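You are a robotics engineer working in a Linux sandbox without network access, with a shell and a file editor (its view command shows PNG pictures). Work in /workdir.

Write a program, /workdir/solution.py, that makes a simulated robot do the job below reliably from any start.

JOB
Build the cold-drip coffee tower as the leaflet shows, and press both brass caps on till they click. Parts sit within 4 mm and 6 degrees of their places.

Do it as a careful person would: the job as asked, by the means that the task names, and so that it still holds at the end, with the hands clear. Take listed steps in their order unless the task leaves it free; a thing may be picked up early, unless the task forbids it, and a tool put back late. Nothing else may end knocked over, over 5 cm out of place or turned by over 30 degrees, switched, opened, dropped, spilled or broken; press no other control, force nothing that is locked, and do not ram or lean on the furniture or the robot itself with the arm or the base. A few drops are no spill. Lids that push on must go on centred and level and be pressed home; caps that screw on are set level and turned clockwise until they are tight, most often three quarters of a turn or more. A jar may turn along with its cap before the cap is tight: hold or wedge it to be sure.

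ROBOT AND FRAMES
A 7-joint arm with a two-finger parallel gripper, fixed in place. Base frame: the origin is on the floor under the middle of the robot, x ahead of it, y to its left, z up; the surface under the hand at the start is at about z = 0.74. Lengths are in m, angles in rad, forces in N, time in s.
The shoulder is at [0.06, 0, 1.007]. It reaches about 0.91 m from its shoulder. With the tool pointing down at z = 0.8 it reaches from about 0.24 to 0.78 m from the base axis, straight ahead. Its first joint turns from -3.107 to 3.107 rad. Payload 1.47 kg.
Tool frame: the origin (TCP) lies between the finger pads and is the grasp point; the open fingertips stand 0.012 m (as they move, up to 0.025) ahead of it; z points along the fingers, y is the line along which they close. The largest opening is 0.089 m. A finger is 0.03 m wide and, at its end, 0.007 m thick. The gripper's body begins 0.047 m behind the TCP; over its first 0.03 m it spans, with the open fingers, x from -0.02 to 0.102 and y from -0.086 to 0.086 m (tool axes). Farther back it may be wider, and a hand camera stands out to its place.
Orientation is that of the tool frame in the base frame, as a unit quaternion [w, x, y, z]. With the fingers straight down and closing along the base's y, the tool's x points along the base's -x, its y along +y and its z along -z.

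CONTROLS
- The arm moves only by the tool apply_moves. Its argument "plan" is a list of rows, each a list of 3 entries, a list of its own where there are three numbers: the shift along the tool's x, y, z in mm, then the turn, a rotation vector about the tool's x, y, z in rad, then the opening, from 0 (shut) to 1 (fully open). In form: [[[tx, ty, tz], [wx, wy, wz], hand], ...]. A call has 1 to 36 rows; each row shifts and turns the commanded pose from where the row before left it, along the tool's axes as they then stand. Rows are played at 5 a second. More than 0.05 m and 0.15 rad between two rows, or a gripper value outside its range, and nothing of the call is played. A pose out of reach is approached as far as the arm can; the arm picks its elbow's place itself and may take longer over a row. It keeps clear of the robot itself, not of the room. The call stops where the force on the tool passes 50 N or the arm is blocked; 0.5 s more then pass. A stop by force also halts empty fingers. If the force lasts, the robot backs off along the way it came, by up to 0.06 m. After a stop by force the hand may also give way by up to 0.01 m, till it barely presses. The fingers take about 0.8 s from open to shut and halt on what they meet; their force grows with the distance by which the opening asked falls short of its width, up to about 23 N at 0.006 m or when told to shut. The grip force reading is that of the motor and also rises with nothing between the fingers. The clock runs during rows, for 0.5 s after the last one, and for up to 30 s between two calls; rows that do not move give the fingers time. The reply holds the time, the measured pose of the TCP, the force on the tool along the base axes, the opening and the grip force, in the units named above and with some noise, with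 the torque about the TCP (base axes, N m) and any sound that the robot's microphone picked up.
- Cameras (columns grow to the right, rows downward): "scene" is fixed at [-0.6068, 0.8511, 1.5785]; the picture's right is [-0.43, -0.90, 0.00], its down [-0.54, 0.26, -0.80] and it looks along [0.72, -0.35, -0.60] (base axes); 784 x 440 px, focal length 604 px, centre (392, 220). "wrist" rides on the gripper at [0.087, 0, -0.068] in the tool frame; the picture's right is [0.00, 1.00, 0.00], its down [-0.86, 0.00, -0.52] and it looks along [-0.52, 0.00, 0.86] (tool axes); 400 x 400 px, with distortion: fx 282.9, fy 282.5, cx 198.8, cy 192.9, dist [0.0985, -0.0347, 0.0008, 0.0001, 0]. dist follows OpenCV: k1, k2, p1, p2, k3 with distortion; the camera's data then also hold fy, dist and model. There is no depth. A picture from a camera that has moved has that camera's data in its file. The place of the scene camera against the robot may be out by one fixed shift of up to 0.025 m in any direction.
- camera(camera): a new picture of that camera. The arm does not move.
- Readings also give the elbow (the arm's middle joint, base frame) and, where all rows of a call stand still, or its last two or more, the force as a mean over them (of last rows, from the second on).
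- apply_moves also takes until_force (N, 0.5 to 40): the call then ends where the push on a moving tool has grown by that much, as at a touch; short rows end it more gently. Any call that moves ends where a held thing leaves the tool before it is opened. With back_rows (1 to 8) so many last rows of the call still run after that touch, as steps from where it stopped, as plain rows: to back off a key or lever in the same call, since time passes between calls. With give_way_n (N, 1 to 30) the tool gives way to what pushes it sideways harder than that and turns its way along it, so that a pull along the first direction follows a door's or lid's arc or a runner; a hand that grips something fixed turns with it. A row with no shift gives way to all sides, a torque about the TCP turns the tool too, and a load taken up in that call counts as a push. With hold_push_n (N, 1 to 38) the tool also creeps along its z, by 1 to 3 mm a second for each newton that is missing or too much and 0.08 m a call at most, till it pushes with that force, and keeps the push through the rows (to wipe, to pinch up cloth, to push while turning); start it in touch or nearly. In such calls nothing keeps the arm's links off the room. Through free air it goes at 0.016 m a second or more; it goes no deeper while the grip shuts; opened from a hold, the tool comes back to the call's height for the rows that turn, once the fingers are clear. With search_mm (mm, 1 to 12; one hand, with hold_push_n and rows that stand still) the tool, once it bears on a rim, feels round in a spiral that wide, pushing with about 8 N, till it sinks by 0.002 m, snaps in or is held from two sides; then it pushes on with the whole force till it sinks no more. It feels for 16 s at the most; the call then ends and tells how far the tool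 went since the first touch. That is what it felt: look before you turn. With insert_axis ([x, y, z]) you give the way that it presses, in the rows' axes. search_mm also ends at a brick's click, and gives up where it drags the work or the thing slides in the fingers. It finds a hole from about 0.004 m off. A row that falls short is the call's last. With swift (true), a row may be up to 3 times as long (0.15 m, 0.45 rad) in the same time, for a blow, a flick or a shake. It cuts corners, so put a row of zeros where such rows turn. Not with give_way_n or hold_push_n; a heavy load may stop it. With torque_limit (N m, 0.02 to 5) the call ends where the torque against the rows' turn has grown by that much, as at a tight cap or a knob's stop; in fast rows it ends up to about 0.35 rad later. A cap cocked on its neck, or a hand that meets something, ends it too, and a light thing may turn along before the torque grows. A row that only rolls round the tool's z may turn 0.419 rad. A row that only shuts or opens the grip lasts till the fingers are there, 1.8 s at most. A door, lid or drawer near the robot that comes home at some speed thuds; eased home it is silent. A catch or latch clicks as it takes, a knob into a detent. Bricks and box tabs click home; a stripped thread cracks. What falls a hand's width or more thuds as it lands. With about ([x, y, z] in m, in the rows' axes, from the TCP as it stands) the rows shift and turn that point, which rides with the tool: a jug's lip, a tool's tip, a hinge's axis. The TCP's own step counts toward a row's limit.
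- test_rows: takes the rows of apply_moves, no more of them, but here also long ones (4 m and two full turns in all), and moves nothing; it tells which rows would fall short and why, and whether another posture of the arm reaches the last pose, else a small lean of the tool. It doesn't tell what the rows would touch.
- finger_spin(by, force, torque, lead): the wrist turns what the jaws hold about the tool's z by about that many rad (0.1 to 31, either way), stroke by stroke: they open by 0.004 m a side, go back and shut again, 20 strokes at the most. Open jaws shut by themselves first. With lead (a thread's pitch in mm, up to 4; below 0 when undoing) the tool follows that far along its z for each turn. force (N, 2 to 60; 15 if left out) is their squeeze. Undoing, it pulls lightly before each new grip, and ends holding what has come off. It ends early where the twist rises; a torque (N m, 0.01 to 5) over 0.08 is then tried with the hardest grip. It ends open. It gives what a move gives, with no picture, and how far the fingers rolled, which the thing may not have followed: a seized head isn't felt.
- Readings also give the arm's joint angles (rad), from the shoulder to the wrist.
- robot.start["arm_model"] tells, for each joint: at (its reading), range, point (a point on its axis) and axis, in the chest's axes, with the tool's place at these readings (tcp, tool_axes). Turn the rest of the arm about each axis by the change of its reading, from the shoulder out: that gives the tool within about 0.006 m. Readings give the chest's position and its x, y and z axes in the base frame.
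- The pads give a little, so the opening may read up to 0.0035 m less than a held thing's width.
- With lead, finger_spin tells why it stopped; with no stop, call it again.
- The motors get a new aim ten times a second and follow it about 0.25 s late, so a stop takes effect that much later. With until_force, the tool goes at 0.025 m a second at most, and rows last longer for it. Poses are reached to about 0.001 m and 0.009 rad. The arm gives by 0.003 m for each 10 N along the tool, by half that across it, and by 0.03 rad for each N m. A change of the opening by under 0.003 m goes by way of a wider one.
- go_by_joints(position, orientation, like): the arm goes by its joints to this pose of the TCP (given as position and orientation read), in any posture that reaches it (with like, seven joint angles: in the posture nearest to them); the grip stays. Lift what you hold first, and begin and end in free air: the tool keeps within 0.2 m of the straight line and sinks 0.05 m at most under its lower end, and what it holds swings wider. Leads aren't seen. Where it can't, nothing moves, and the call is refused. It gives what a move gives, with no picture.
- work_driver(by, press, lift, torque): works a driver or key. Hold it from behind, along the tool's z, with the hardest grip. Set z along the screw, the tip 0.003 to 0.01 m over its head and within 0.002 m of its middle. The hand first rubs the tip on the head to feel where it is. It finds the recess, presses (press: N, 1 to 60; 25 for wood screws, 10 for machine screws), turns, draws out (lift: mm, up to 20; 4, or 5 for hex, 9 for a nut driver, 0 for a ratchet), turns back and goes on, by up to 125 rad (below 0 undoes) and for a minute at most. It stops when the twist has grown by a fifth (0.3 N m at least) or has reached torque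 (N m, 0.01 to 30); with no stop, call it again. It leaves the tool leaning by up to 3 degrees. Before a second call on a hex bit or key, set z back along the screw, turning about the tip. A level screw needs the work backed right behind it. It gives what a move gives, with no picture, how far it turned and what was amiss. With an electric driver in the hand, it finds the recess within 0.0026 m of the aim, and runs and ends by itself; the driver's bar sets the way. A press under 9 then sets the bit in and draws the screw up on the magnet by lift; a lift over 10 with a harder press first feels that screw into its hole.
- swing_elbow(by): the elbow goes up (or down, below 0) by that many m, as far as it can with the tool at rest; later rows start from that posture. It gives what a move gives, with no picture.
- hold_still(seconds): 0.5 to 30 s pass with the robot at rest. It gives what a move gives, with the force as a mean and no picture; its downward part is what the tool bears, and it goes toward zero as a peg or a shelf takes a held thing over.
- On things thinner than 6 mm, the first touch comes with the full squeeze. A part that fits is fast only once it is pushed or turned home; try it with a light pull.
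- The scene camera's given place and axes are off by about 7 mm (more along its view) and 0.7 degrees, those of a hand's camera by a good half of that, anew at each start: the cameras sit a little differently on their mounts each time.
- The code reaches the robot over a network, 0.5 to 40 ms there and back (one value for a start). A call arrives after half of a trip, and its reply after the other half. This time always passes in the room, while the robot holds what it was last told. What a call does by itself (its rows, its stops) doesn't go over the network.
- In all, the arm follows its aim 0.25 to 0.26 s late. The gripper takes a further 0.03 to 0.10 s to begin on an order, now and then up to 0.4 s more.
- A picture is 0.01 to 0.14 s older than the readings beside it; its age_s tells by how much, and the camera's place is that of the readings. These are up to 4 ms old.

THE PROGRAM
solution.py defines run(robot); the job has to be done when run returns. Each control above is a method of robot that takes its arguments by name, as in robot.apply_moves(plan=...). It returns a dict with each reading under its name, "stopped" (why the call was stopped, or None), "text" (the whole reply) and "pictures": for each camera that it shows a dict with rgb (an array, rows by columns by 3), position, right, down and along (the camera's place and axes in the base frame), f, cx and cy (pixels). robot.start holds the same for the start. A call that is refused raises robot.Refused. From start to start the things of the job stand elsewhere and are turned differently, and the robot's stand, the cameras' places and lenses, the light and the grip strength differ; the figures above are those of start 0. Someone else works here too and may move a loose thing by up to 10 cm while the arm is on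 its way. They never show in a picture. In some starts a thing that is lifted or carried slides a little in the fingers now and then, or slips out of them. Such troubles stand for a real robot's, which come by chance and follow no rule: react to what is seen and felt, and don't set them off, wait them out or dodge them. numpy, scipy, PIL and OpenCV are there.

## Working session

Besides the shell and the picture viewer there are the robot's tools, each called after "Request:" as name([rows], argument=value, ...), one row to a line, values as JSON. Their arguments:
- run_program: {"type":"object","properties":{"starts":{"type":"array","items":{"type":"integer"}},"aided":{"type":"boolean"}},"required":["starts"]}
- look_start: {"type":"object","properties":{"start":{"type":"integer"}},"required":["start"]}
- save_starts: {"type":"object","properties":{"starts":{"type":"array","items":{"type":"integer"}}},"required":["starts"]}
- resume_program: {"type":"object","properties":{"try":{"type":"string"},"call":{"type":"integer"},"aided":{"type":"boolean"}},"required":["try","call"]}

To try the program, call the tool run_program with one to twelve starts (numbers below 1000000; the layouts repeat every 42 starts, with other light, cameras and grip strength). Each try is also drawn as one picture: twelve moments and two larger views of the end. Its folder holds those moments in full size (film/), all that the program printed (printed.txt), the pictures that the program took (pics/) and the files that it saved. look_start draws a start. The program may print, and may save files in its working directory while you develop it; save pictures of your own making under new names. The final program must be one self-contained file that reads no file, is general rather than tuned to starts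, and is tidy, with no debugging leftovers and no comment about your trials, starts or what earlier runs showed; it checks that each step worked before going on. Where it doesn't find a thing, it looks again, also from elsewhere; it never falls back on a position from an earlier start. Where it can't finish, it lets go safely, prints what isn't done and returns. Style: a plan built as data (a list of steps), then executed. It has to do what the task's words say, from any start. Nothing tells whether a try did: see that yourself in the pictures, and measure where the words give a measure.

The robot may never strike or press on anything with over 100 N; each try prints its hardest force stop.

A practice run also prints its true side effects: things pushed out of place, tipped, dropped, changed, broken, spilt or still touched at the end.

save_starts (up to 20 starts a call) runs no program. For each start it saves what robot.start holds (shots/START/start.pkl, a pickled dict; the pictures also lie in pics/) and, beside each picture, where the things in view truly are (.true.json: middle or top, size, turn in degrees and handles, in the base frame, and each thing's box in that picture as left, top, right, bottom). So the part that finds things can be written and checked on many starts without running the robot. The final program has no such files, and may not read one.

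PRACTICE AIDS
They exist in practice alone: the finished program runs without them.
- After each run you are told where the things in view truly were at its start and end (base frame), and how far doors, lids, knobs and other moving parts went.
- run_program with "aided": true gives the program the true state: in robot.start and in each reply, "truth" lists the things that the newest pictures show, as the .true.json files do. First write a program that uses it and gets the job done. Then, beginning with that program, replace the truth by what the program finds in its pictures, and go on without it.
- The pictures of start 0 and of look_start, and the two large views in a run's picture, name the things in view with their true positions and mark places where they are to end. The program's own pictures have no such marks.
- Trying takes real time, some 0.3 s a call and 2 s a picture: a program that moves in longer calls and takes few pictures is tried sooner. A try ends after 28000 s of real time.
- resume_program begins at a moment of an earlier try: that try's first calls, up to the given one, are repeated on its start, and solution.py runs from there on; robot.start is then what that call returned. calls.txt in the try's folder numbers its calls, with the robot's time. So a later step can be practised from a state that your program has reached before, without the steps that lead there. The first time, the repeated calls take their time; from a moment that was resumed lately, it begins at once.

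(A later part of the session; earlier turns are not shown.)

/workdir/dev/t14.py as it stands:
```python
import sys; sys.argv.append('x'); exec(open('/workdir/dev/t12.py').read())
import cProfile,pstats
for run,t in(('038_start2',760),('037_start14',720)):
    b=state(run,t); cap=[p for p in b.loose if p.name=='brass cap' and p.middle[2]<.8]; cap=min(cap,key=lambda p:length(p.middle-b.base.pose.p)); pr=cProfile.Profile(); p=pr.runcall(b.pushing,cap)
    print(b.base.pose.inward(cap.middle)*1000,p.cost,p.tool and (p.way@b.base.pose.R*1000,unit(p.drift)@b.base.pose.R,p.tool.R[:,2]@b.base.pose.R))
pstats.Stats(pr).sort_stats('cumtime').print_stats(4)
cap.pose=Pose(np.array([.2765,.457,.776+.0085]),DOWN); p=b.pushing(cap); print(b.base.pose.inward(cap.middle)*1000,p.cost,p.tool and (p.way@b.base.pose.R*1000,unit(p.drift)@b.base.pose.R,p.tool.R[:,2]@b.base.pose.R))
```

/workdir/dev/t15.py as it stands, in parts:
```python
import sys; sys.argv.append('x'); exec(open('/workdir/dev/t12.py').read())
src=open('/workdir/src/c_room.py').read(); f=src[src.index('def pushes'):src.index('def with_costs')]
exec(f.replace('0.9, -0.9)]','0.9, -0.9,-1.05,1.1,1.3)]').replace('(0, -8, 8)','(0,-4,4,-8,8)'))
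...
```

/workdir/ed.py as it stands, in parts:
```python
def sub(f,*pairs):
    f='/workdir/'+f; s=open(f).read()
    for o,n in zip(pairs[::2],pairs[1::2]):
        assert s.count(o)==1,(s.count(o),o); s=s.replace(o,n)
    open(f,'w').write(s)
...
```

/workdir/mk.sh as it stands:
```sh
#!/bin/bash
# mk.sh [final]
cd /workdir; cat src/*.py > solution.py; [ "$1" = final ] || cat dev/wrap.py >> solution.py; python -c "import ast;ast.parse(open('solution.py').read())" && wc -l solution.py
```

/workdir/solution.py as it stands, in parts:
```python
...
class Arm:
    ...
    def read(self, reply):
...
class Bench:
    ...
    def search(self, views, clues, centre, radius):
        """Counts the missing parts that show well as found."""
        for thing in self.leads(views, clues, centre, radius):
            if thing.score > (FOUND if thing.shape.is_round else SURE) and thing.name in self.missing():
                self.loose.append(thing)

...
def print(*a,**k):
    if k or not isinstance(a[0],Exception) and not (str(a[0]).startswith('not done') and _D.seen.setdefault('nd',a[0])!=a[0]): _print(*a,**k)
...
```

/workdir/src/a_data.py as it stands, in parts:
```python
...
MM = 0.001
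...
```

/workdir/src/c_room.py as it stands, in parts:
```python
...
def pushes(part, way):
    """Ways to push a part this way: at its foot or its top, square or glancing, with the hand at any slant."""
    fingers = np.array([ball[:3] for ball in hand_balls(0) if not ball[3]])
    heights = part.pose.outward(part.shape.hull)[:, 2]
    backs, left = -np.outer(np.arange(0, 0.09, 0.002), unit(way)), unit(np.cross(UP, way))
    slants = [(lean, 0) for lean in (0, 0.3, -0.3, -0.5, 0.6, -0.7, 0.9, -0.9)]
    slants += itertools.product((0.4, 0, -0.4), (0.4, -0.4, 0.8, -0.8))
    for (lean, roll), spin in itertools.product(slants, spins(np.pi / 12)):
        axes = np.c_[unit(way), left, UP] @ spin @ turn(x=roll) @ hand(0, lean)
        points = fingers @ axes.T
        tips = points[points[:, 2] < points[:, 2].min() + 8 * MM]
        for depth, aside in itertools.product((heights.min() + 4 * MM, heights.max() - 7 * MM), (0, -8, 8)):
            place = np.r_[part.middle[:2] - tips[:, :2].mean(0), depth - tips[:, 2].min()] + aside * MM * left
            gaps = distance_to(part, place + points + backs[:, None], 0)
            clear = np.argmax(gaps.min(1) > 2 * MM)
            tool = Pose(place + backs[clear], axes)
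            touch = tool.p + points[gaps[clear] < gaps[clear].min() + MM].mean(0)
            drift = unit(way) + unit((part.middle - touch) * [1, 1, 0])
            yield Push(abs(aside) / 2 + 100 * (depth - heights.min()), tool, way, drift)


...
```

```bash
cd /workdir; cat src/f_build.py
```

```text
# ---------------------------------------------------------------- the work

# Looks at the kit: the spot seen (left of the base, beyond it), the hand's yaw and its lean.
SURVEY = ((0.2, 0.04, 0.4, 0.5), (0.25, -0.15, 1.3, 0.35), (0.2, -0.07, 2.6, 0.1), (0, -0.15, 0, 0.15),
          (-0.16, 0.05, 0, 0.5), (-0.3, 0.02, -0.7, 0.45), (-0.26, -0.17, -1.6, 0.35), (-0.17, 0.02, -2.7, 0.1))
PATCHES = ((0, 0), (0, -0.2), (0.22, -0.15), (0.25, 0.08), (0, 0.16), (-0.25, 0.08), (-0.22, -0.15),
           (-0.42, -0.1), (0.42, -0.1))
NUDGES = np.vstack([np.zeros((2, 3)), circle(1.5 * MM, 0, 5)])  # off the aim, for a part that does not go in
AWKWARD = 3.5  # a grip's cost from which it pays to move the part first
POUR = 2.5  # the tilt at which a vessel is emptied
TRIES = 24


class Builder:
    def __init__(self, robot):
        self.robot, self.arm = robot, Arm(robot)
        self.bench = None
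        self.held = self.grip = None  # the part in the hand, and how it is held
        self.taken_at = None  # the tool's pose when it was gripped
        self.moved = set()  # the kinds of parts that were set down on a free spot
        self.tries = Counter()  # spent on each step
        self.clicked = set()  # the sides on which a cap was heard to click

    @property
    def undone(self):
        fitted = self.bench.fitted if self.bench else {}
        return [step for step in PLAN if step._replace(action="fit") not in fitted
                or step.action == "press" and step.side not in self.clicked]

    # ---- getting about

    def travel(self, goal):
        """Goes to the goal over everything; an arm that has wound itself up is unwound on the way."""
        arm = self.arm
        if arm.is_wound_up:
            self.go_over([arm.polar[0], 0.52, 1.17, 0, 0, 0])
            self.attempt(arm.unwind)
        self.go_over(drawn_in(to_polar(goal)))

    def go_over(self, polar):
        arm = self.arm
        if self.held:
            bulk = arm.opening, self.grip.tool.inward(self.held.shape.hull), self.held.shape.hold.slide / 2
        else:
            bulk = max(arm.jaws, arm.opening), (), 0
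        tools = self.bench.room(self.held).route(arm.polar, np.array(polar), *bulk)
        if not arm.follow(tools + tools[-1:]):
            raise Trouble(f"the arm was stopped on its way: {arm.stopped}")

    def rise(self, by):
        self.arm.line(from_polar(drawn_in(to_polar(self.arm.aim.raised(by)))), step=0.01)

    def viewpoint(self, spot, axes, height):
        """The tool's pose, at this height and within reach, from which the camera looks at a spot."""
        sight = axes @ [-0.4, 0, 0.92]
        place = spot - axes @ self.arm.mount.pose.p
        polar = to_polar(Pose(place + sight * (height - place[2]) / sight[2], axes))
        polar[1] = max(polar[1], 0.3)
        return from_polar(drawn_in(polar))

    def look_from(self, tool):
        if self.bench:
            self.travel(tool)
        else:
            tools = sweep(self.arm.polar, to_polar(tool))
            self.arm.follow(tools + tools[-1:] * 2)
        return self.arm.look()

    def look_round(self):
        base = self.bench.base.pose.p
        axes = turn(z=bearing(base))
        height = max(1.08, self.bench.tower[-1].middle[2] + 0.12)
        looks = SURVEY if self.arm.polar[3] > -0.3 else SURVEY[::-1]
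        return [self.look_from(self.viewpoint(base + axes @ [out, left, 0], axes @ hand(yaw, lean), height))
                for left, out, yaw, lean in looks]

    def look_about(self, spot, lowest=np.inf):
        """Looks at a spot from three sides: from over everything, or from as near to lowest as there is room."""
        spot, side, views = np.r_[spot[:2], TABLE], np.copysign(1.4, self.arm.polar[3]), []
        by_tower = length(spot[:2] - self.bench.base.pose.p[:2]) < 0.3
        highest = max([0.98] + [thing.middle[2] + 0.12 for thing in self.bench.tower if by_tower])
        for yaw, lean in ((side, 0.05), (0, 0.35), (-side, 0.05)):
            tools = [self.viewpoint(spot, hand(bearing(spot) + yaw, lean), height)
                     for height in np.linspace(min(lowest, highest), highest, 6)]
            leeway = self.bench.room().leeway(tools, OPEN, margin=0.02)
            views.append(self.look_from(next((tool for tool, free in zip(tools, leeway) if free == 1), tools[-1])))
        return views

    # ---- finding things

    def find_base(self):
        scene = self.robot.start["pictures"]["scene"]
        eye, along = np.array(scene["position"]), np.array(scene["along"])
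        ahead = bearing(eye + along * (0.8 - eye[2]) / along[2])
        for aside, out in itertools.product((0, 0.5, -0.5, 1, -1, 1.5, -1.5), (0.58, 0.42)):
            spot = from_polar([ahead + aside, out, TABLE, 0, 0, 0]).p
            view = self.look_from(self.viewpoint(spot, hand(ahead + aside, 0.5), 1.17))
            base = find_upright([view], "base", spot, 0.32, None)[0]
            if base.score > FOUND:
                return base, view
        raise Trouble("the tower's base is nowhere in sight")

    def survey(self):
        base, overview = self.find_base()
        bench = self.bench = Bench(base)
        views = [overview, *self.look_round()]
        calibrate(views, [base], (16, 12, 8, 6, 4, 3, 2, 2))
        around = np.vstack([circle(radius, 0, 40) for radius in (0.115, 0.13, 0.145)])
        bench.mat_tint = log_tint(views, base.pose.outward(around))
        bench.search(views, (), base.pose.p, 0.45)
        bench.fixtures.append(find_leaflet(views, base.pose, bearing(base.pose.p)))
        for yaw in (-1.6, 0, 1.6):
            tool = Pose(base.pose.p + UP * 0.12, hand(bearing(base.pose.p) + yaw))
            if bench.room().costs([tool], OPEN, 0)[0] < 2:
                self.travel(tool)
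                views.append(self.arm.look())
        calibrate(views, [base, *bench.loose], (6, 4, 3, 2, 1.5, 1.5), zoom_slack=0.01)
        if bench.missing():
            self.look_everywhere()
        bench.find_stands(views)
        bench.mark_ground()
        bench.first_views, bench.first_parts = views[1:1 + len(SURVEY)], [replace(part) for part in bench.loose]

    def look_everywhere(self, wanted=PARTS):
        """Goes over the kit and its surroundings, patch by patch, till none of the wanted parts is missing."""
        bench = self.bench
        axes = turn(z=bearing(bench.base.pose.p))
        for left, out in PATCHES:
            if set(wanted) & set(bench.missing()):
                spot = bench.base.pose.p + axes @ [out, left, 0]
                views = self.look_about(spot)
                bench.forget_moved(views)
                clues = [view.without([bench.base, *bench.fixtures]) for view in views]
                self.follow_up(views, bench.leads(views, clues, spot, 0.2), FOUND)

    def follow_up(self, views, leads, least_score):
        """Takes a closer look at the best leads."""
        for lead in leads[:2 + len(self.bench.missing())]:
            if lead.score > least_score and lead.name in self.bench.missing():
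                tallest = max(SHAPES[name].height for name in self.bench.missing())
                closer = self.look_about(lead.middle, lead.middle[2] + max(0.1, tallest + 0.04))
                self.bench.search(views + closer, closer, lead.middle, 0.04)

    def take_stock(self, spot):
        """Brings what is known up to date, starting from a spot where something has changed."""
        bench = self.bench
        views = [self.arm.look()]
        self.rise(max(0.0, 0.94 - self.arm.aim.p[2]))
        views += self.look_about(spot)
        if distance_to(bench.base, np.r_[spot[:2], TABLE]) < 0.04:
            bench.refind_tower(views)
            step = next(iter(self.undone), PLAN[-1])
            if step.action == "fit" and step.part in bench.missing():
                stuck = bench.find_on_seat(views, step, SURE)
                if step not in bench.fitted and stuck.score > SURE:
                    bench.loose.append(stuck)
        bench.forget_moved(views)
        self.follow_up(views, bench.leads(views, views, spot, 0.04), LIKELY)
        self.follow_up(views, bench.leads(views, (), spot, 0.25), FOUND)
        if bench.missing():
            views = self.look_round()
            bench.forget_moved(views)
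            self.follow_up(views, bench.leads(views, bench.changes(views), bench.base.pose.p, 0.5), 0)

    # ---- handling parts

    def pick(self, take):
        """Looks at the part from close by, grips it and lifts it off its place."""
        arm, bench, part = self.arm, self.bench, take.part
        in_part = part.pose.inverse() @ take.tool
        bench.snags.append(take.tool)
        arm.jaws = OPEN
        self.travel(take.tool.raised(headroom(part.shape)))
        views = [arm.look()]
        self.sight(views, part)
        for thing in bench.forget_moved(views):
            raise Trouble(f"the {thing.name} is not where it was")
        arm.set_jaws(take.grip.opening)
        if not arm.line((part.pose @ in_part).raised(0.004), step=0.005, rest=1, until_force=4):
            raise Trouble(f"the fingers met something beside the {part.name}")
        self.sight([*views, arm.look()], part)
        tool = part.pose @ in_part
        if not arm.ease(tool, until_force=4) and arm.pose.p[2] > tool.p[2] + 2.5 * MM:
            raise Trouble(f"the fingers met something beside the {part.name}")
        arm.set_jaws(0)
        if abs(arm.opening - take.grip.width + MM) > 4 * MM:
            arm.set_jaws(take.grip.opening)
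            raise Trouble(f"the fingers missed the {part.name}")
        tool, across = part.pose.inverse() @ arm.pose, in_part.R[:, 1]
        self.held, self.grip = part, take.grip._replace(tool=tool.shifted(across * (across @ (in_part.p - tool.p))))
        self.taken_at = arm.pose
        if not arm.line(arm.aim.raised(0.035), step=0.01):
            raise Trouble(f"the {part.name} did not come up: {arm.stopped}")
        self.check_grip()
        bench.snags.clear()

    def sight(self, views, part):
        """Pins down a loose part's pose; the last view must show it, and the same way round."""
        bench, others = self.bench, self.bench.room(part).things
        has_two_ends = part.shape.is_round and part.name != "beaker"
        options = [part, Thing(part.name, part.upended)] if has_two_ends else [part]
        for option in options:
            option.pose = levelled(option)
            fit(views, [option], (3, 3, 0.03, 0.3, 0.3, 2), others)
            rate(views[-1:], option, None, others)
        if options[-1].score > max(FOUND, 1.3 * part.score):
            part.pose = options[-1].pose
            raise Trouble(f"the {part.name} is the other way round")
        least_score = LIKELY if part.is_upright else FOUND
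        if part.score < (least_score if len(views) == 1 else GONE):
            bench.loose.remove(part)
            raise Trouble(f"the {part.name} is not where it was")

    def is_holding(self):
        return self.held and self.arm.opening > 4 * MM

    def check_grip(self):
        if self.arm.opening < self.grip.width - 5 * MM:
            raise Trouble(f"the {self.held.name} has slipped off the pads")

    def follow_held(self, view, grip):
        """Sees how the part has slid in the fingers since it was taken with this grip."""
        part, things = self.held, self.bench.things
        across = view.tool.R[:, 1]
        ahead = unit(np.cross(across, UP))
        axes = np.c_[ahead, across, np.cross(ahead, across)]
        expected = view.tool @ grip.tool.inverse()
        pads = view.tool.outward(UP * (tip_depth(view.opening) - PAD * MM / 2))
        slides, options = np.arange(-2 * MM, part.shape.hold.slide, 2 * MM), []
        for down, tip in itertools.product(slides, np.linspace(-0.24, 0.24, 9)):
            part.pose = nudged(expected, np.array([0, 0, -down, 0, tip, 0]), pads, axes)
            fit([view], [part], (0.08, 0.05, 3, 0.3, 2, 0.5), things, (3, 2, 1.5), axes, pads)
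            slip = part.pose @ expected.inverse()
            doubt = np.interp(slip.tilt, (0.015, 0.05), (0, 0.15)) + min(0.05, 5 * length(slip.outward(pads) - pads))
            options.append((doubt - outline_match([view], [part], things)[0], part.pose))
        _, part.pose = min(options, key=COST)
        if rate([view], part, None, things).score < GONE:
            raise Trouble(f"the {part.name} is not to be made out in the fingers")
        self.grip = grip._replace(tool=part.pose.inverse() @ view.tool)

    def seating(self, step):
        """The tool's pose with the held part on its seat."""
        cost, tool = seating_tool(self.bench.room(self.held), step, self.bench.seat(step), self.grip)
        if cost == np.inf:
            raise Trouble(f"the {step.part} can't be seated as it is held")
        return tool

    def seat_held(self, step):
        """Lines the held part up over its seat and lowers it till it bears there."""
        arm, bench, grip = self.arm, self.bench, self.grip
        lift = (step.travel + 8) * MM + self.held.shape.hold.slide
        for nudge in NUDGES:
            tool = self.seating(step)
            in_seat = bench.seat(step).inverse() @ tool @ self.grip.tool.inverse()
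            self.travel(tool.raised(lift))
            self.check_grip()
            view = arm.look()
            self.follow_held(view, grip)
            if not bench.follow_tower([view]) or bench.is_gone([view], bench.tower[-1]):
                raise Trouble("the tower is not as it was")
            tool = (bench.seat(step) @ in_seat @ self.grip.tool).shifted(nudge)
            arm.sounds.clear()
            if self.lower(tool, step.travel * MM):
                return
            arm.line(arm.aim.raised(max(0.0, tool.p[2] + lift - arm.aim.p[2])), step=0.005, until_force=10)
            if self.held.score < SURE:
                break
        raise Trouble(f"the {step.part} will not go onto its seat")

    def lower(self, tool, travel):
        """Tells whether the held part came to bear with the tool at this pose."""
        arm = self.arm
        heights = travel + 5 * MM, travel + 2 * MM, -10 * MM
        free = arm.line(tool.raised(travel + 8 * MM), step=0.005, until_force=5)
        free = free and all(arm.ease(tool.raised(height)) for height in heights)
        if self.is_holding() and 2 * MM < arm.pose.p[2] - tool.p[2] < travel - 2 * MM:
            arm.line(Pose(np.r_[arm.pose.p[:2], tool.p[2] - 10 * MM], arm.aim.R), step=0.002, until_force=8)
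        self.check_grip()
        return not free and arm.pose.p[2] - tool.p[2] < 2.7 * MM

    def let_go(self):
        """Opens as far as there is room and rises clear; the part counts as missing till it is seen again."""
        arm, bench, part = self.arm, self.bench, self.held
        room, openings = bench.room(part), self.grip.width + np.array([12, 8, 5, 3.5]) * MM
        arm.set_jaws(next((wide for wide in openings if room.leeway([arm.pose], wide)[0] > 0.4), openings[-1]))
        bench.axes[part.name] = arm.pose.R @ self.grip.tool.R[2]
        bench.loose.remove(part)
        self.held = None
        self.rise(headroom(part.shape))
        arm.set_jaws(OPEN)

    def set_down(self, tool=None):
        """Sets the held part down at this tool pose, or else on a free spot, or else back; tells where."""
        tool = tool or self.bench.parking(self.held, self.grip)[1] or self.taken_at
        spot = Thing(self.held.name, tool @ self.grip.tool.inverse()).middle
        self.travel(tool.raised(0.01 + 2 * self.held.shape.hold.slide))
        self.arm.line(tool.raised(-0.012), step=0.003, until_force=3)
        self.let_go()
        return spot

    def move_aside(self, take):
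        self.pick(take)
        self.moved.add(take.part.name)
        self.take_stock(self.set_down())

    def point_at(self, part, spot):
        """Brings the shut fingertips over a spot on a part; returns the tool's pose in touch with it."""
        room, options = self.bench.room(part), []
        for lean in (0, 0.15, 0.3, 0.6):
            axes = hand(0, lean)
            in_spot = Pose(-axes @ [-0.012 * (lean > 0), 0, tip_depth(0)], axes)
            tools = [Pose(spot, spin) @ in_spot for spin in spins(np.pi / 18)]
            options += zip(room.costs(tools, 0, 0.02) + 5 * lean, tools)
        cost, tool = min(options, key=COST)
        if cost == np.inf:
            raise Trouble(f"the {part.name} can't be reached")
        self.arm.jaws = 0
        self.travel(tool.raised(0.02))
        return tool

    def feel_mouth(self, part):
        """Feels which way up a standing glass is that looks alike at both ends."""
        tool = self.point_at(part, part.top)
        is_open = self.arm.ease(tool.raised(-0.012), until_force=3)
        self.arm.line(tool.raised(0.03))
        if is_open != part.is_upright:
            part.pose = part.upended

    def free(self, part):
        """Makes room for the fingers at a part that can't be taken."""
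        bench = self.bench
        if (vessel := bench.vessel_of(part)) in bench.loose:
            self.pour_out(part, vessel)
        elif (part.shape.is_round or part.is_upright) and (take := bench.hindrance(part)):
            self.move_aside(take)
        elif part.shape.is_round and (push := bench.pushing(part)).cost < np.inf:
            self.push_out(part, push)
        else:
            self.draw_out(part)

    def pour_out(self, part, vessel):
        """Tips a vessel low over the table and shakes out the part that has fallen in."""
        arm, bench = self.arm, self.bench
        bench.loose.remove(part)
        take = bench.turning(vessel, partial(bench.parking_at, tilt=POUR))
        if take.cost == np.inf:
            raise Trouble(f"the {part.name} can't be tipped out of the {vessel.name}")
        tipped = bench.parking_at(vessel, take.grip, POUR)[1].raised(0.025)
        mouth = (tipped @ take.grip.tool.inverse()).R[:, 2]
        level = Pose(tipped.p + UP * 0.03, tipped.R @ turn(y=np.sign(lean_of(take.grip.tool))))
        self.pick(take)
        self.travel(level)
        if arm.line(tipped) and arm.follow([tipped.shifted(-0.04 * mouth), tipped, tipped] * 5):
            arm.line(level)
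        self.take_stock(self.set_down(self.taken_at))

    def push_out(self, part, push):
        """Pushes a part along as far as it goes lightly, and takes the fingers back the way they came."""
        arm, bench = self.arm, self.bench
        bench.snags.append(push.entry)
        arm.jaws = 0
        self.travel(push.entry)
        arm.line(push.tool, step=0.004, until_force=3)
        behind = arm.aim.shifted(-MM * push.tool.R[:, 2])
        if length(behind.p - push.tool.p) < 8 * MM:
            arm.line(behind)
            arm.line(behind.shifted(push.way), step=0.003, until_force=3)
            arm.line(behind, step=0.005)
        arm.line(push.entry, step=0.01)
        bench.axes[part.name] = part.pose.R[:, 2]
        bench.loose.remove(part)
        arm.set_jaws(OPEN)
        self.take_stock(part.middle + 0.6 * push.way)

    def draw_out(self, part):
        """Slides, rolls or tips a part a little way into the open, with the fingertips on its top."""
        arm, way = self.arm, self.bench.way_out(part)
        tool = self.point_at(part, part.top - way * 0.2 * (not part.is_upright))
        arm.ease(tool.raised(-0.008), until_force=2)
        arm.line(arm.aim.shifted(way), step=0.003, hold_push_n=3)
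        self.recover()

    def recover(self):
        """After a trouble: empties the hand and looks at how things stand."""
        arm = self.arm
        arm.settle()
        spot = arm.pose.p
        if self.held and not self.is_holding():
            self.bench.loose.remove(self.held)
            self.held = None
        self.rise(0.04)
        if self.held:
            self.take_stock(self.set_down())
        arm.set_jaws(OPEN)
        self.take_stock(spot)

    # ---- the steps

    def fetch_early(self, step):
        """Brings parts forward that the growing tower would get in the way of."""
        bench = self.bench
        for later in self.undone:
            for part in [thing for thing in bench.loose if thing.name == later.part != step.part]:
                then = best_take(bench.room_at(later, part), part).cost
                take = best_take(bench.room(part), part) if then > AWKWARD else Take(np.inf)
                if take.cost + AWKWARD < then and take.cost + bench.parking(part, take.grip)[0] + 1 < then:
                    self.move_aside(take)

    def fit(self, step):
        bench = self.bench
        if step.part not in [thing.name for thing in bench.loose]:
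            self.tries[step] += TRIES // 4
            self.look_everywhere([step.part])
        for part in bench.loose:
            if part.name == "beaker" and part.is_on_end and not bench.is_at_home(part):
                self.feel_mouth(part)
            if part.shape.is_round and not part.is_upright and (take := bench.turning(part)).cost < np.inf:
                return self.move_aside(take)
        self.fetch_early(step)
        parts = [thing for thing in bench.loose if thing.name == step.part]
        if not parts:
            raise Trouble(f"no {step.part} is in sight")
        take = min((best_take(bench.room(part), part, step, bench.seat(step)) for part in parts), key=COST)
        if take.cost == np.inf or take.grip.cost > AWKWARD and step.part not in self.moved:
            take = min((best_take(bench.room(part), part) for part in parts), key=COST)
            return self.move_aside(take) if take.cost < np.inf else self.free(parts[0])
        if step.part == "brass cap":
            self.clicked.discard(step.side)
        self.pick(take)
        self.seat_held(step)
        self.let_go()
        self.check_seat(step)
        if step.part == "brass cap":
            self.note_click(step)

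    def check_seat(self, step):
        """Looks, from two sides if need be, whether the part has stayed on its seat."""
        arm, views = self.arm, []
        for yaw in (0, -np.copysign(1.2, arm.polar[3])):
            if yaw:
                self.travel(Pose(arm.aim.p + UP * 0.02, turn(z=yaw) @ arm.aim.R))
            views.append(arm.look())
            self.bench.find_on_seat(views, step, LIKELY)
            if step in self.bench.fitted:
                return
        raise Trouble(f"the {step.part} is not on its seat")

    def note_click(self, step):
        if any(word in sound for sound in self.arm.sounds for word in ("snap", "click")):
            self.clicked.add(step.side)

    def press(self, step):
        """Presses a cap with the shut fingertips, a little harder each time, till it clicks."""
        arm, bench = self.arm, self.bench
        cap = bench.fitted[step._replace(action="fit")]
        tool = self.point_at(cap, cap.top)
        arm.sounds.clear()
        for force in (8, 14, 22):
            if step.side not in self.clicked:
                arm.ease(tool.raised(-0.02), until_force=force)
                self.note_click(step)
        arm.line(tool.raised(0.03))
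        if step.side not in self.clicked:
            raise Trouble("the cap did not click")

    def build(self):
        """Works through the plan; a step that fails is tried again after a fresh look."""
        smooth = True
        while self.undone and self.tries[step := self.undone[0]] < TRIES:
            self.tries[step] += 1
            smooth = self.attempt(getattr(self, step.action), step) if smooth else self.attempt(self.recover)

    def stand_clear(self):
        if self.is_holding():
            self.arm.settle()
            self.set_down()
        self.held, self.arm.jaws = None, OPEN
        if self.bench:
            self.travel(from_polar([bearing(self.bench.base.pose.p), 0.33, 1.15, 0, 0, 0]))

    def attempt(self, work, *details):
        """Tells whether the work went through; if not, prints why."""
        try:
            work(*details)
        except (Trouble, self.robot.Refused) as trouble:
            print(trouble)
            return False
        return True


def run(robot):
    builder = Builder(robot)
    if builder.attempt(builder.survey) or builder.attempt(builder.survey):
        builder.build()
    for _ in range(3):
        if builder.attempt(builder.stand_clear):
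            break
    for step in builder.undone:
        print(f"not done: {step.action} {step.part}")
```

```bash
cd /workdir; cat src/e_bench.py src/d_arm.py
```

```text
# ---------------------------------------------------------------- what is where

DETOUR = 2.5  # the cost of having to take a part once more


class Bench:
    """What is known of the things: the tower so far, the loose parts and the fixtures."""

    def __init__(self, base):
        self.base = base
        self.fitted = {}  # by the step that fitted them
        self.loose, self.fixtures = [], []
        self.mat_tint = None
        self.ground = self.insets = None  # points of the table within the kit, and how far within
        self.snags = []  # tool poses at which a grip has failed
        self.first_views, self.first_parts = [], []  # the kit as it was at the start
        self.axes = {}  # which way each kind of part pointed when it was last let go

    @property
    def tower(self):
        return [self.base, *self.fitted.values()]

    @property
    def things(self):
        return self.tower + self.loose + self.fixtures

    @property
    def vessels(self):
        return [part for part in self.loose + self.tower if part.shape.bore]

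    def vessel_of(self, part):
        """The open vessel that a part has fallen into, if any."""
        points = part.pose.outward(part.shape.hull)
        for vessel in self.vessels:
            inside = vessel.pose.inward(points)
            inside = inside[inside[:, 2] < vessel.shape.height - 3 * MM]
            if len(inside) and inside[:, 2].min() > 0 and length(inside[:, :2]).max() < (vessel.shape.bore + 3) * MM:
                return vessel if part.shape.radius < vessel.shape.bore * MM else None

    def room(self, *without):
        return Room([thing for thing in self.things if thing not in without], self.snags)

    def missing(self):
        names = [thing.name for thing in self.things]
        return [name for name in PARTS if names.count(name) < SHAPES[name].count]

    def drawn_place(self, step):
        """Where the leaflet has the step's part."""
        return self.base.pose @ Pose(np.array([step.side * PIN, 0, step.height * MM]), np.eye(3))

    def seat(self, step):
        """Where the step's part goes, given how the parts under it have come to sit."""
        place = self.drawn_place(step)
        offsets = {done.side: self.drawn_place(done).inward(thing.pose.outward(UP * thing.shape.height)) * [1, 1, 0]
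                   for done, thing in self.fitted.items() if done.part == step.on and step.side in (0, done.side)}
        if not offsets:
            return place
        skew = (offsets[1][1] - offsets[-1][1]) / (2 * PIN) if len(offsets) == 2 else 0
        return place @ Pose(np.mean(list(offsets.values()), 0), turn(z=skew))

    def leads(self, views, clues, centre, radius):
        """Where the missing parts may be around centre, the likeliest first; toppled ones are sought in the clues."""
        centre, found, leads = np.r_[centre[:2], TABLE], [], []
        floors = [(centre, radius)]
        for plate in self.tower:
            if plate.shape.boxes and distance_to(plate, centre) < radius:
                middle, top = plate.pose.p if radius > 0.1 else centre, plate.pose.p[2] + plate.shape.boxes[0][3] * MM
                floors += [(np.r_[middle[:2], height], min(radius, 0.12)) for height in (top, top - 12 * MM)]
        vessels = [vessel for vessel in self.vessels if distance_to(vessel, centre) < radius]
        floors += [(vessel.pose.outward(UP * (vessel.shape.drums[0][2] + 5) * MM), 0.03) for vessel in vessels]
        known = self.loose + [part for part in self.tower if part.shape.is_round]
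        clues = [clue.without([part for part in known if part not in vessels]) for clue in clues]
        for name in self.missing():
            found += find_upright(views, name, centre, radius, self.mat_tint, self.things)
            find = find_fallen if SHAPES[name].is_round else find_propped
            for floor in floors if clues else ():
                found += map(self.weigh, find(views, clues, name, *floor, self.mat_tint, self.things))
        for thing in sorted(found, key=SCORE, reverse=True):
            taken = any(overlap(thing, other) for other in self.tower + self.loose + leads
                        if other is not self.vessel_of(thing))
            points = thing.pose.outward(thing.shape.hull)
            sunk = min(points[:, 2].min() - TABLE, distance_to(self.base, points).min()) < -8 * MM
            if thing.score > GONE / 2 and not (taken or sunk or self.is_stranger(thing)):
                leads.append(thing)
        return leads

    def weigh(self, thing):
        """Scores a find lower if it floats, is sunk into something, or has turned end for end."""
        points = thing.pose.outward(thing.shape.hull)
        points = np.array([points, points - UP * 5 * MM])
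        gaps = [points[..., 2] - TABLE, *(distance_to(other, points, 0) for other in self.things)]
        as_found, let_down = np.min(gaps, 2).T / MM
        thing.score *= np.interp(as_found.min(), (-9, -3.5), (0, 1))
        thing.score *= np.interp((np.minimum(as_found, 0) - let_down).max(), (1, 3), (0.75, 1))
        thing.score *= np.interp(thing.pose.R[:, 2] @ self.axes.get(thing.name, UP), (-0.9, -0.5), (0.8, 1))
        return thing

    def is_at_home(self, thing):
        return any(first.name == thing.name and length(thing.middle - first.middle) < 6 * MM
                   for first in self.first_parts)

    def is_stranger(self, thing):
        """Whether a find is something else that has been there from the start."""
        return not self.is_at_home(thing) and outline_match(self.first_views, [thing])[0] > 0.6 * thing.score

    def changes(self, views):
        return [view.since(min(self.first_views, key=lambda first: length(first.camera.p - view.camera.p)))
                for view in views]

    def search(self, views, clues, centre, radius):
        """Counts the missing parts that show well as found."""
        for thing in self.leads(views, clues, centre, radius):
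            if thing.score > (FOUND if thing.shape.is_round else SURE) and thing.name in self.missing():
                self.loose.append(thing)

    def find_on_seat(self, views, step, least_score):
        """Counts the step's part as fitted if it shows on its seat; else tells how it may be stuck there."""
        part = Thing(step.part, self.seat(step))
        home = find_nearby(views, part, disc(0, 3 * MM, MM), [np.eye(3)], self.things, (1, 1, 0.05, 0, 0, 1))
        shifts = np.vstack([disc(UP * height * MM, 0.012, 0.002) for height in np.arange(0, step.travel + 6, 2)])
        tilts = [np.eye(3), *(turn(*axis) for angle in (0.1, 0.2, 0.35) for axis in circle(angle, 0, 8))]
        stuck = find_nearby(views, part, shifts, tilts, self.things)
        if home.score > max(least_score, 0.75 * stuck.score) and length(home.pose.p - part.pose.p) < 4.5 * MM:
            self.fitted[step] = home
        return rate(views, stuck, self.mat_tint, self.things)

    def is_gone(self, views, thing):
        guess, others = replace(thing), [other for other in self.things if other is not thing]
        fit(views, [guess], (1, 1, 0, 0, 0, 0), others, (2, 1.5))
        score, in_sight = outline_match(views, [guess], others)
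        return in_sight > 0.5 and score < GONE

    def forget_moved(self, views):
        """Forgets the loose parts that the views show to have gone, and tells which."""
        gone = [thing for thing in self.loose if self.is_gone(views, thing)]
        self.loose = [thing for thing in self.loose if thing not in gone]
        return gone

    def move_tower(self, pose):
        before = self.base.pose
        for thing in self.tower:
            thing.pose = nudged(thing.pose, np.r_[pose.p - before.p, 0, 0, pose.yaw - before.yaw], before.p, np.eye(3))

    def follow_tower(self, views):
        """Fits the tower to the views; tells whether it is where it was taken to be."""
        before = self.base.pose
        fit(views, self.tower, (1, 1, 0, 0, 0, 0.5), self.things)
        self.base.score, in_sight = outline_match(views, self.tower, self.things)
        if self.base.score < FOUND:
            self.move_tower(before)
        return self.base.score >= FOUND or in_sight < 0.25

    def refind_tower(self, views):
        """Finds the tower after a shift, and forgets its newest parts if they have come off."""
        before = self.base.pose
        outline = np.vstack([thing.outline_in(before) for thing in self.tower])
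        outline = thinned(outline[unhidden(views[-1], before.outward(outline[:, :3]), self.tower)], 80)
        options = []
        for pose in [before, *best_poses(views, outline, disc(before.p, 0.13, 3 * MM),
                                         [turn(z=angle) @ before.R for angle in np.radians(np.arange(-88, 91, 2))], 4)]:
            self.move_tower(pose)
            self.follow_tower(views)
            options.append((-self.base.score, self.base.pose))
        cost, pose = min(options, key=COST)
        self.move_tower(pose if -cost > FOUND else before)
        while -cost > FOUND and self.fitted and self.is_gone(views, self.tower[-1]):
            self.fitted.popitem()

    def room_at(self, step, without=None):
        """The room as it will be when the step's turn has come."""
        earlier = [done for done in PLAN[:PLAN.index(step)] if done.action == "fit"]
        used = {done.part for done in earlier} - {step.part}
        tower = [Thing(done.part, self.drawn_place(done)) for done in earlier]
        loose = [thing for thing in self.loose if thing.name not in used and thing is not without]
        return Room([self.base, *tower, *loose, *self.fixtures])

    def free_spots(self, part, footprint):
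        """Places on the table for a part, the roomiest first."""
        others = [thing for thing in self.things if thing is not part]
        setting = (0.3 * np.minimum(distance_to(self.base, self.ground), 0.12) + np.minimum(self.insets, 0.06)
                   - 2 / 3 * (length(self.ground[:, :2] - SHOULDER[:2]) - 0.45) ** 2)
        for other in others:
            if other in self.loose and not other.is_upright:
                setting += np.minimum(distance_to(other, self.ground), 0.14)
        spots = []
        for spin in spins(np.pi if part.shape.is_round else np.pi / 12, np.pi):
            points = self.ground[:, None] + footprint @ spin.T
            gaps = np.min([distance_to(other, points).min(1) for other in others], 0)
            merit = np.minimum(gaps, 0.05) + setting
            spots += [(-merit[i], Pose(self.ground[i], spin)) for i in np.flatnonzero(gaps > 0.008)]
        return [pose for _, pose in sorted(spots, key=COST)[:150]]

    def parking(self, part, grip):
        """The cost and the tool's pose for setting a part down: upright, or else on its side or its edge."""
        best = self.parking_at(part, grip, 0)
        if best[0] > DETOUR and abs(lean_of(grip.tool)) > 0.7:
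            cost, tool = self.parking_at(part, grip, 1.2 if part.shape.is_flat else np.pi / 2)
            best = min(best, (cost + DETOUR, tool), key=COST)
        return best

    def parking_at(self, part, grip, tilt):
        """Finds a spot where a part can be set down at this tilt, and is easy to take again."""
        step = next(step for step in PLAN if step.part == part.name)
        room, shape = self.room(part), SHAPES[part.name]
        in_spot = stance(shape, grip, tilt)
        if not -0.9 < lean_of(in_spot) < 1.5:
            return np.inf, None
        later, again, footprint = self.room_at(step, part), grips(shape)[0].tool, shape.hull
        if tilt:
            foot = -(in_spot @ grip.tool.inverse()).R[:, 2]
            later, again = room, Pose(UP * (shape.radius + 0.02), hand(np.arctan2(foot[1], foot[0]), 0.75))
            footprint = circle(np.hypot(shape.radius, shape.height / 2), 0, 24)
        best = np.inf, None
        for rank, spot in enumerate(self.free_spots(part, footprint)):
            likes = likenesses(shape, spot)
            now = room.costs([like @ in_spot for like in likes], grip.width + 8 * MM, headroom(shape))
            then = later.costs([like @ again for like in likes], grip.width + 12 * MM, 0.05)
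            costs = now + (then if tilt else then.min()) + 0.02 * rank
            best = min(best, (costs.min(), likes[costs.argmin()] @ in_spot), key=COST)
            if best[0] < 0.02 * rank + 0.6:
                break
        return best

    def turning(self, part, parking=None):
        """The best way to take a part so as to stand it up, or to bring it where parking says."""
        room, takes, parking = self.room(part), {}, parking or self.parking
        for grip in cross_grips(part.shape):
            lean = round(lean_of(grip.tool), 2)
            if grip.cost < takes.setdefault(lean, Take(np.inf)).cost:
                takes[lean] = min(takes[lean], take_with(room, part, grip), key=COST)
        best = Take(np.inf)
        for take in sorted(takes.values(), key=COST):
            if take.cost + 0.6 < best.cost:
                best = min(best, take._replace(cost=take.cost + parking(part, take.grip)[0]), key=COST)
        return best

    def hindrance(self, part):
        """The way to take the nearest loose part that crowds this one."""
        points = part.pose.outward(part.shape.hull)
        gaps = [(distance_to(other, points).min(), other) for other in self.loose if other is not part]
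        takes = (best_take(self.room(other), other) if other.is_upright else self.turning(other)
                 for gap, other in sorted(gaps, key=COST) if gap < 0.05)
        return next((take for take in takes if take.cost < np.inf), None)

    def way_out(self, part):
        """The short shift that gives a part most room within reach; a toppled one can only roll or fall flat."""
        points, others = part.pose.outward(part.shape.hull), self.room(part).things
        aside = 0.025 * unit(np.cross(part.pose.R[:, 2 if part.shape.is_round else 0], UP))
        ways = circle(0.025, 0, 12) if part.is_upright else (aside, -aside)
        return max(ways, key=lambda way: min(distance_to(other, points + way).min() for other in others)
                   - max(0.65, length((part.middle + way - SHOULDER)[:2])))

    def pushing(self, part, stroke=0.04):
        """The best way to push a round part into the open: off other things, off the tower, and within reach."""
        room, points = self.room(part), part.pose.outward(part.shape.hull)
        points = points[points[:, 2] >= part.middle[2]]

        def gap(way):
            return min(distance_to(thing, points + way, 0, solid=True).min() for thing in room.things)

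        def openness(way):
            spot, others = part.middle + way, self.room(part, self.base).things
            return (min(distance_to(thing, points + way).min() for thing in others)
                    + 0.3 * length(spot - self.base.pose.p) - 0.3 * max(0.5, length((spot - SHOULDER)[:2])))

        def cost(way):
            gain = openness(way) - openness(0)
            is_free = min(gap(share * way) for share in (0.2, 0.4, 0.7, 1)) > min(0, gap(0)) - 2 * MM
            return -200 * gain if is_free and gain > 0 else np.inf

        ways, best = circle(stroke, 0, 24) @ self.base.pose.R.T, Push(np.inf)
        costs = np.array([cost(way) for way in ways])
        for i in np.argsort(costs):
            options = list(pushes(part, ways[i])) if costs[i] < best.cost else []
            drifts = [max(costs[i], costs[np.argmax(ways @ push.drift)]) for push in options]
            best = best_push(room, with_costs(options, drifts, best.cost), best)
        return self.pushing(part, stroke / 3) if best.cost == np.inf and stroke > 0.02 else best

    def mark_ground(self):
        border = ConvexHull([thing.pose.p[:2] + aside[:2] for thing in [self.base, *self.loose]
                             for aside in circle(0.02, 0, 6)]).equations
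        points = disc(self.base.pose.p, 0.45, 0.015)
        insets = -(points[:, :2] @ border[:, :2].T + border[:, 2]).max(1)
        self.ground, self.insets = points[insets > 0], insets[insets > 0]

    def find_stands(self, views):
        for name, kept in (("rack", "shelf"), ("peg board", "dark post")):
            parts = [thing for thing in self.loose if kept in thing.name]
            stand = parts and find_stand(views, name, parts, self.things)
            if stand and stand.score > FOUND:
                self.fixtures.append(stand)


# ---------------------------------------------------------------- the arm

class Arm:
    """The robot's controls, in terms of tool poses."""

    def __init__(self, robot):
        self.robot, self.mount = robot, Mount()
        self.jaws = OPEN
        self.sounds = []
        self.start_from(robot.start)

    def start_from(self, reply):
        self.read(reply)
        self.aim = self.pose  # the commanded pose

    def read(self, reply):
        w, x, y, z = reply["orientation"]
        self.pose = Pose(np.array(reply["position"]), Rotation.from_quat([x, y, z, w]).as_matrix())
        self.force = np.array(reply.get("mean force", reply["contact_force"]))
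        leans = (line for line in reply.get("text", "").splitlines() if "leant on" in line)
        self.opening, self.stopped = reply["opening"], reply["stopped"] or next(leans, None)
        self.joints = np.array(reply["joint angles"])
        if reply.get("heard"):
            self.sounds.append(str(reply["heard"]))

    @property
    def polar(self):
        polar = to_polar(self.aim)
        polar[3] = wrap(polar[3] + self.joints[6]) - self.joints[6]
        return polar

    def follow(self, tools, **options):
        """Commands the poses, one a row; tells whether the arm got through without a stop."""
        for first in range(0, len(tools), 36):
            path = [self.aim, *tools[first:first + 36]]
            moves = [before.inverse() @ after for before, after in zip(path, path[1:])]
            rows = [[(move.p / MM).tolist(), rotvec(move.R).tolist(), min(1.0, self.jaws / OPEN)] for move in moves]
            self.read(self.robot.apply_moves(plan=rows, **options))
            self.aim = path[-1]
            lag = self.pose.p - self.aim.p
            if not self.stopped and length(lag) > (6 + length(self.force)) * MM:
                self.stopped = "it fell short"
            if self.stopped:
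                way = unit(path[-1].p - path[0].p)
                self.aim = self.aim.shifted(way * (way @ lag)) if "on the row's line" in self.stopped else self.pose
                return False
            if length(self.force) < 2 and len(rows) > 3:
                self.aim = Pose(self.aim.p + 0.3 * lag, self.aim.R @ turn(*0.3 * rotvec(self.aim.R.T @ self.pose.R)))
        return True

    def settle(self):
        self.start_from(self.robot.hold_still(seconds=0.5))

    @property
    def is_wound_up(self):
        return max(abs(self.joints[2]), abs(self.joints[4]) - max(0, abs(self.polar[4]) - 0.3)) > 1.2

    def unwind(self):
        """Brings the joints back to their plain posture; the tool must be high in free air."""
        self.start_from(self.robot.swing_elbow(by=0.2))
        if self.is_wound_up:
            like = self.joints * [0, 1, 0, 1, 0, 1, 0] + [self.polar[0], 0, 0, 0, 0, 0, -self.polar[3]]
            x, y, z, w = Rotation.from_matrix(self.pose.R).as_quat().tolist()
            self.start_from(self.robot.go_by_joints(position=self.pose.p.tolist(), orientation=[w, x, y, z],
                                                    like=like.tolist()))

    def line(self, goal, step=0.02, rest=0, **options):
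        """Goes straight to the goal and stays there for some rows."""
        shift, twist = goal.p - self.aim.p, rotvec(self.aim.R.T @ goal.R)
        count = max(1, int(np.ceil(max(length(shift) / step, length(twist) / 0.1))))
        shares = np.minimum(np.arange(1, count + rest + 1) / count, 1)
        return self.follow([Pose(self.aim.p + s * shift, self.aim.R @ turn(*s * twist)) for s in shares], **options)

    def ease(self, goal, until_force=5):
        """Goes gently to the goal or to a touch, making up for how far the tool is off its aim."""
        amended = Pose(goal.p + self.aim.p - self.pose.p, goal.R @ self.pose.R.T @ self.aim.R)
        return self.line(amended, step=0.002, until_force=until_force)

    def set_jaws(self, opening):
        self.jaws = opening
        self.follow([self.aim] * 2)

    def look(self):
        picture = self.robot.camera(camera="wrist")["pictures"]["wrist"]
        return View(picture, self.pose, self.opening, self.mount)
```

```bash
cd /workdir; export OMP_NUM_THREADS=1 OPENBLAS_NUM_THREADS=1; cp -r src src_v038; python - <<'E'
from ed import *
sub('src/e_bench.py','if is_free and gain > 0 else','if is_free and gain > 3 * MM else')
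sub('src/c_room.py','(0, 0.3, -0.3, -0.5, 0.6, -0.7, 0.9, -0.9)]','(0, 0.3, -0.3, -0.5, 0.6, -0.7, 0.9, -0.9, 1.1, 1.3)]',
"        for depth, aside in itertools.product((heights.min() + 4 * MM, heights.max() - 7 * MM), (0, -8, 8)):",
"        for depth, aside in itertools.product((heights.min() + 4 * MM, heights.max() - 7 * MM), (0, -4, 4, -8, 8)):")
E
./mk.sh; time python dev/t14.py 2>&1 | tail -22; cat dev/t12.py | head -30; ls dev
```

```text
2200 solution.py
[42.   20.76 32.92] 9.187535234805152 (array([-12.88,   3.45,   0.  ]), array([-0.98,  0.21, -0.  ]), array([ 0.  , -0.72, -0.7 ]))
[ 54.08 -18.69  33.06] 8.046476185508645 (array([ 38.64, -10.35,  -0.  ]), array([ 0.99, -0.15,  0.  ]), array([ 0.25,  0.93, -0.27]))
         24170766 function calls (24170670 primitive calls) in 38.655 seconds

   Ordered by: cumulative time
   List reduced from 150 to 4 due to restriction <4>

   ncalls  tottime  percall  cumtime  percall filename:lineno(function)
        1    0.147    0.147   38.672   38.672 <string>:1557(pushing)
       24    0.110    0.005   19.163    0.798 <string>:1182(best_push)
    55931    8.204    0.000   19.009    0.000 <string>:959(distance_to)
    52810    3.199    0.000   18.971    0.000 <string>:1155(pushes)


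[-46.65 -12.73  34.6 ] 7.382694706000665 (array([-0., 40.,  0.]), array([-0.06,  1.  , -0.  ]), array([ 0.  ,  0.96, -0.27]))
exec(open('/workdir/dev/ld.py').read())
def state(run,t):
    s=[s for s in load(run).values() if s['last']['time']<t][-1]; th=things_of(s); b=Bench(th[0]); b.loose=[t for t in th if t.name in PARTS]; b.fixtures=[t for t in th[1:] if t.name not in PARTS]
    for st in PLAN:
        for x in b.loose[:]:
            if x.name==st.part and length(x.pose.p-b.drawn_place(st).p)<.006: b.fitted[st]=x; b.loose.remove(x)
    return b
if not sys.argv[1:]:
  for run,t in(('038_start30',900),('038_start37',1700)):
    b=state(run,t); print([(p.name,p.middle*1000,round(p.pose.tilt,2)) for p in b.loose])
at.py
ba.py
cal.py
cal38.pkl
cover.py
dropall.py
dry.py
dry2.py
fallen_a.pkl
fallen_b.pkl
fk.py
hard0.pkl
hard1.pkl
held.py
layouts.pkl
ld.py
lib0.py
mc.py
mkfallen.py
mklay.py
picsof.py
plant.py
resume.py
rims.py
sc.py
slides.py
surv.py
t1.py
t10.py
t11.py
t12.py
t13.py
t14.py
t15.py
t2.py
t3.py
t4.py
t5.py
t6.py
t7.py
t8.py
t9.py
tat.py
tcand.py
tfallen.py
tflip.py
theld.py
tints.py
tleads.py
tlocal.py
tmodel.py
tplan.py
tright.py
tsurvey.py
tsurvey2.py
verify.py
vis0.py
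wrap.py
real	2m39.660s
user	2m20.669s
sys	0m7.691s
```

```bash
cd /workdir; awk 'length>120 {print FILENAME": "FNR}' src/*.py; ./mk.sh final; python - <<'E'
import ast,re,collections
s=open('/workdir/solution.py').read(); t=ast.parse(s)
names=set()
for n in ast.walk(t):
    if isinstance(n,(ast.FunctionDef,ast.ClassDef)): names.add(n.name)
for n in t.body:
    if isinstance(n,ast.Assign):
        for x in n.targets:
            for y in ast.walk(x):
                if isinstance(y,ast.Name): names.add(y.id)
    if isinstance(n,(ast.Import,ast.ImportFrom)):
        for a in n.names: names.add(a.asname or a.name)
print([n for n in names if len(re.findall(r'\b'+re.escape(n)+r'\b',s))<2 and not n.startswith('__')])
print([l for l in s.splitlines() if re.search(r'open\(|pickle|truth|print\(|imwrite|\.save|start \d|trial|run \d',l)])
E
python -m pyflakes solution.py 2>&1 | head; cp -r src src_v039; cp solution.py final_v039.py; sed -n 1,140p solution.py
```

```text
2096 solution.py
['run']
['            print(trouble)', '        print(f"not done: {step.action} {step.part}")']
python3.13: No module named pyflakes
"""Builds the cold-drip coffee tower in the order of its leaflet.

Things are found by fitting their outlines to the wrist camera's pictures; the
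same fit calibrates that camera. Each part is looked at before it is gripped,
in the hand before it is seated, and on the tower after it is let go.
"""
import copy
import itertools
from collections import Counter
from dataclasses import dataclass, replace
from functools import cache, cached_property, partial
from operator import attrgetter, itemgetter
from typing import NamedTuple

import cv2
import numpy as np
from scipy.spatial import ConvexHull
from scipy.spatial.transform import Rotation

MM = 0.001
UP = np.array([0.0, 0.0, 1.0])
DOWN = np.diag([1.0, -1.0, -1.0])
TABLE = 0.7414
PIN = 66 * MM
UPRIGHT = 0.88  # cosine of the largest tilt at which a part still counts as upright
COST, SCORE = itemgetter(0), attrgetter("score")


# ---------------------------------------------------------------- the plan

class Step(NamedTuple):
    action: str    # "fit" a loose part, or "press" a fitted one home
    part: str
    side: int      # 0 on the tower's axis, -1 or 1 on one of its two pins
    on: str        # the part that centres it
    height: float  # of the part's foot over the base's foot, mm
    travel: float  # from the first possible touch down to the seat, mm


PLAN = [
    Step("fit", "beaker", 0, "base", 18, 6),
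    Step("fit", "dark post", 1, "base", 24, 22),
    Step("fit", "dark post", -1, "base", 24, 22),
    Step("fit", "dark shelf", 0, "dark post", 112, 32),
    Step("fit", "grounds cup", 0, "dark shelf", 106, 18),
    Step("fit", "mesh filter", 0, "grounds cup", 129, 31),
    Step("fit", "drip ring", 0, "grounds cup", 154, 6),
    Step("fit", "pale post", 1, "dark post", 124, 20),
    Step("fit", "pale post", -1, "dark post", 124, 20),
    Step("fit", "pale shelf", 0, "pale post", 204, 22),
    Step("fit", "brass cap", 1, "pale post", 216, 10),
    Step("press", "brass cap", 1, "pale post", 216, 10),
    Step("fit", "brass cap", -1, "pale post", 216, 10),
    Step("press", "brass cap", -1, "pale post", 216, 10),
    Step("fit", "dripper", 0, "pale shelf", 196, 20),
    Step("fit", "water flask", 0, "dripper", 220, 12),
    Step("fit", "flask lid", 0, "water flask", 288, 6),
]


class Trouble(Exception):
    """Something did not work; the message says what."""


# ---------------------------------------------------------------- geometry

def turn(x=0.0, y=0.0, z=0.0):
    """The rotation matrix of a rotation vector."""
    return cv2.Rodrigues(np.array([x, y, z], float))[0]


def rotvec(matrix):
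    return Rotation.from_matrix(matrix).as_rotvec()


def wrap(angle):
    return (angle + np.pi) % (2 * np.pi) - np.pi


def length(vectors):
    return np.sqrt(np.einsum("...i,...i", vectors, vectors))


def unit(vectors):
    return vectors / (length(vectors)[..., None] + 1e-12)


def circle(radius, height, count):
    angles = np.arange(count) * 2 * np.pi / count
    return np.c_[radius * np.cos(angles), radius * np.sin(angles), np.full(count, height)]


def disc(centre, radius, step):
    """A level grid of points around centre."""
    ticks = np.arange(-round(radius / step), round(radius / step) + 1) * step
    x, y = np.meshgrid(ticks, ticks)
    inside = np.hypot(x, y) <= radius + step / 2
    return centre + np.c_[x[inside], y[inside], np.zeros(inside.sum())]


class Pose(NamedTuple):
    p: np.ndarray
    R: np.ndarray

    def __matmul__(self, other):
        return Pose(self.p + self.R @ other.p, self.R @ other.R)

    def inverse(self):
        return Pose(-self.p @ self.R, self.R.T)

    def outward(self, points):
        return np.asarray(points) @ self.R.T + self.p

    def inward(self, points):
        return (points - self.p) @ self.R

    def shifted(self, by):
        return Pose(self.p + by, self.R)

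    def raised(self, by):
        return self.shifted(UP * by)

    @property
    def yaw(self):
        return np.arctan2(self.R[1, 0], self.R[0, 0])

    @property
    def tilt(self):
        return np.arccos(np.clip(self.R[2, 2], -1, 1))


# ---------------------------------------------------------------- the kit

class Hold(NamedTuple):
    """Where the pads go on an upright part, in mm."""
    width: float
    tip: float    # height of the fingertips
    floor: float  # no corner of a finger may go lower
    top: float    # where the gripped face ends
```

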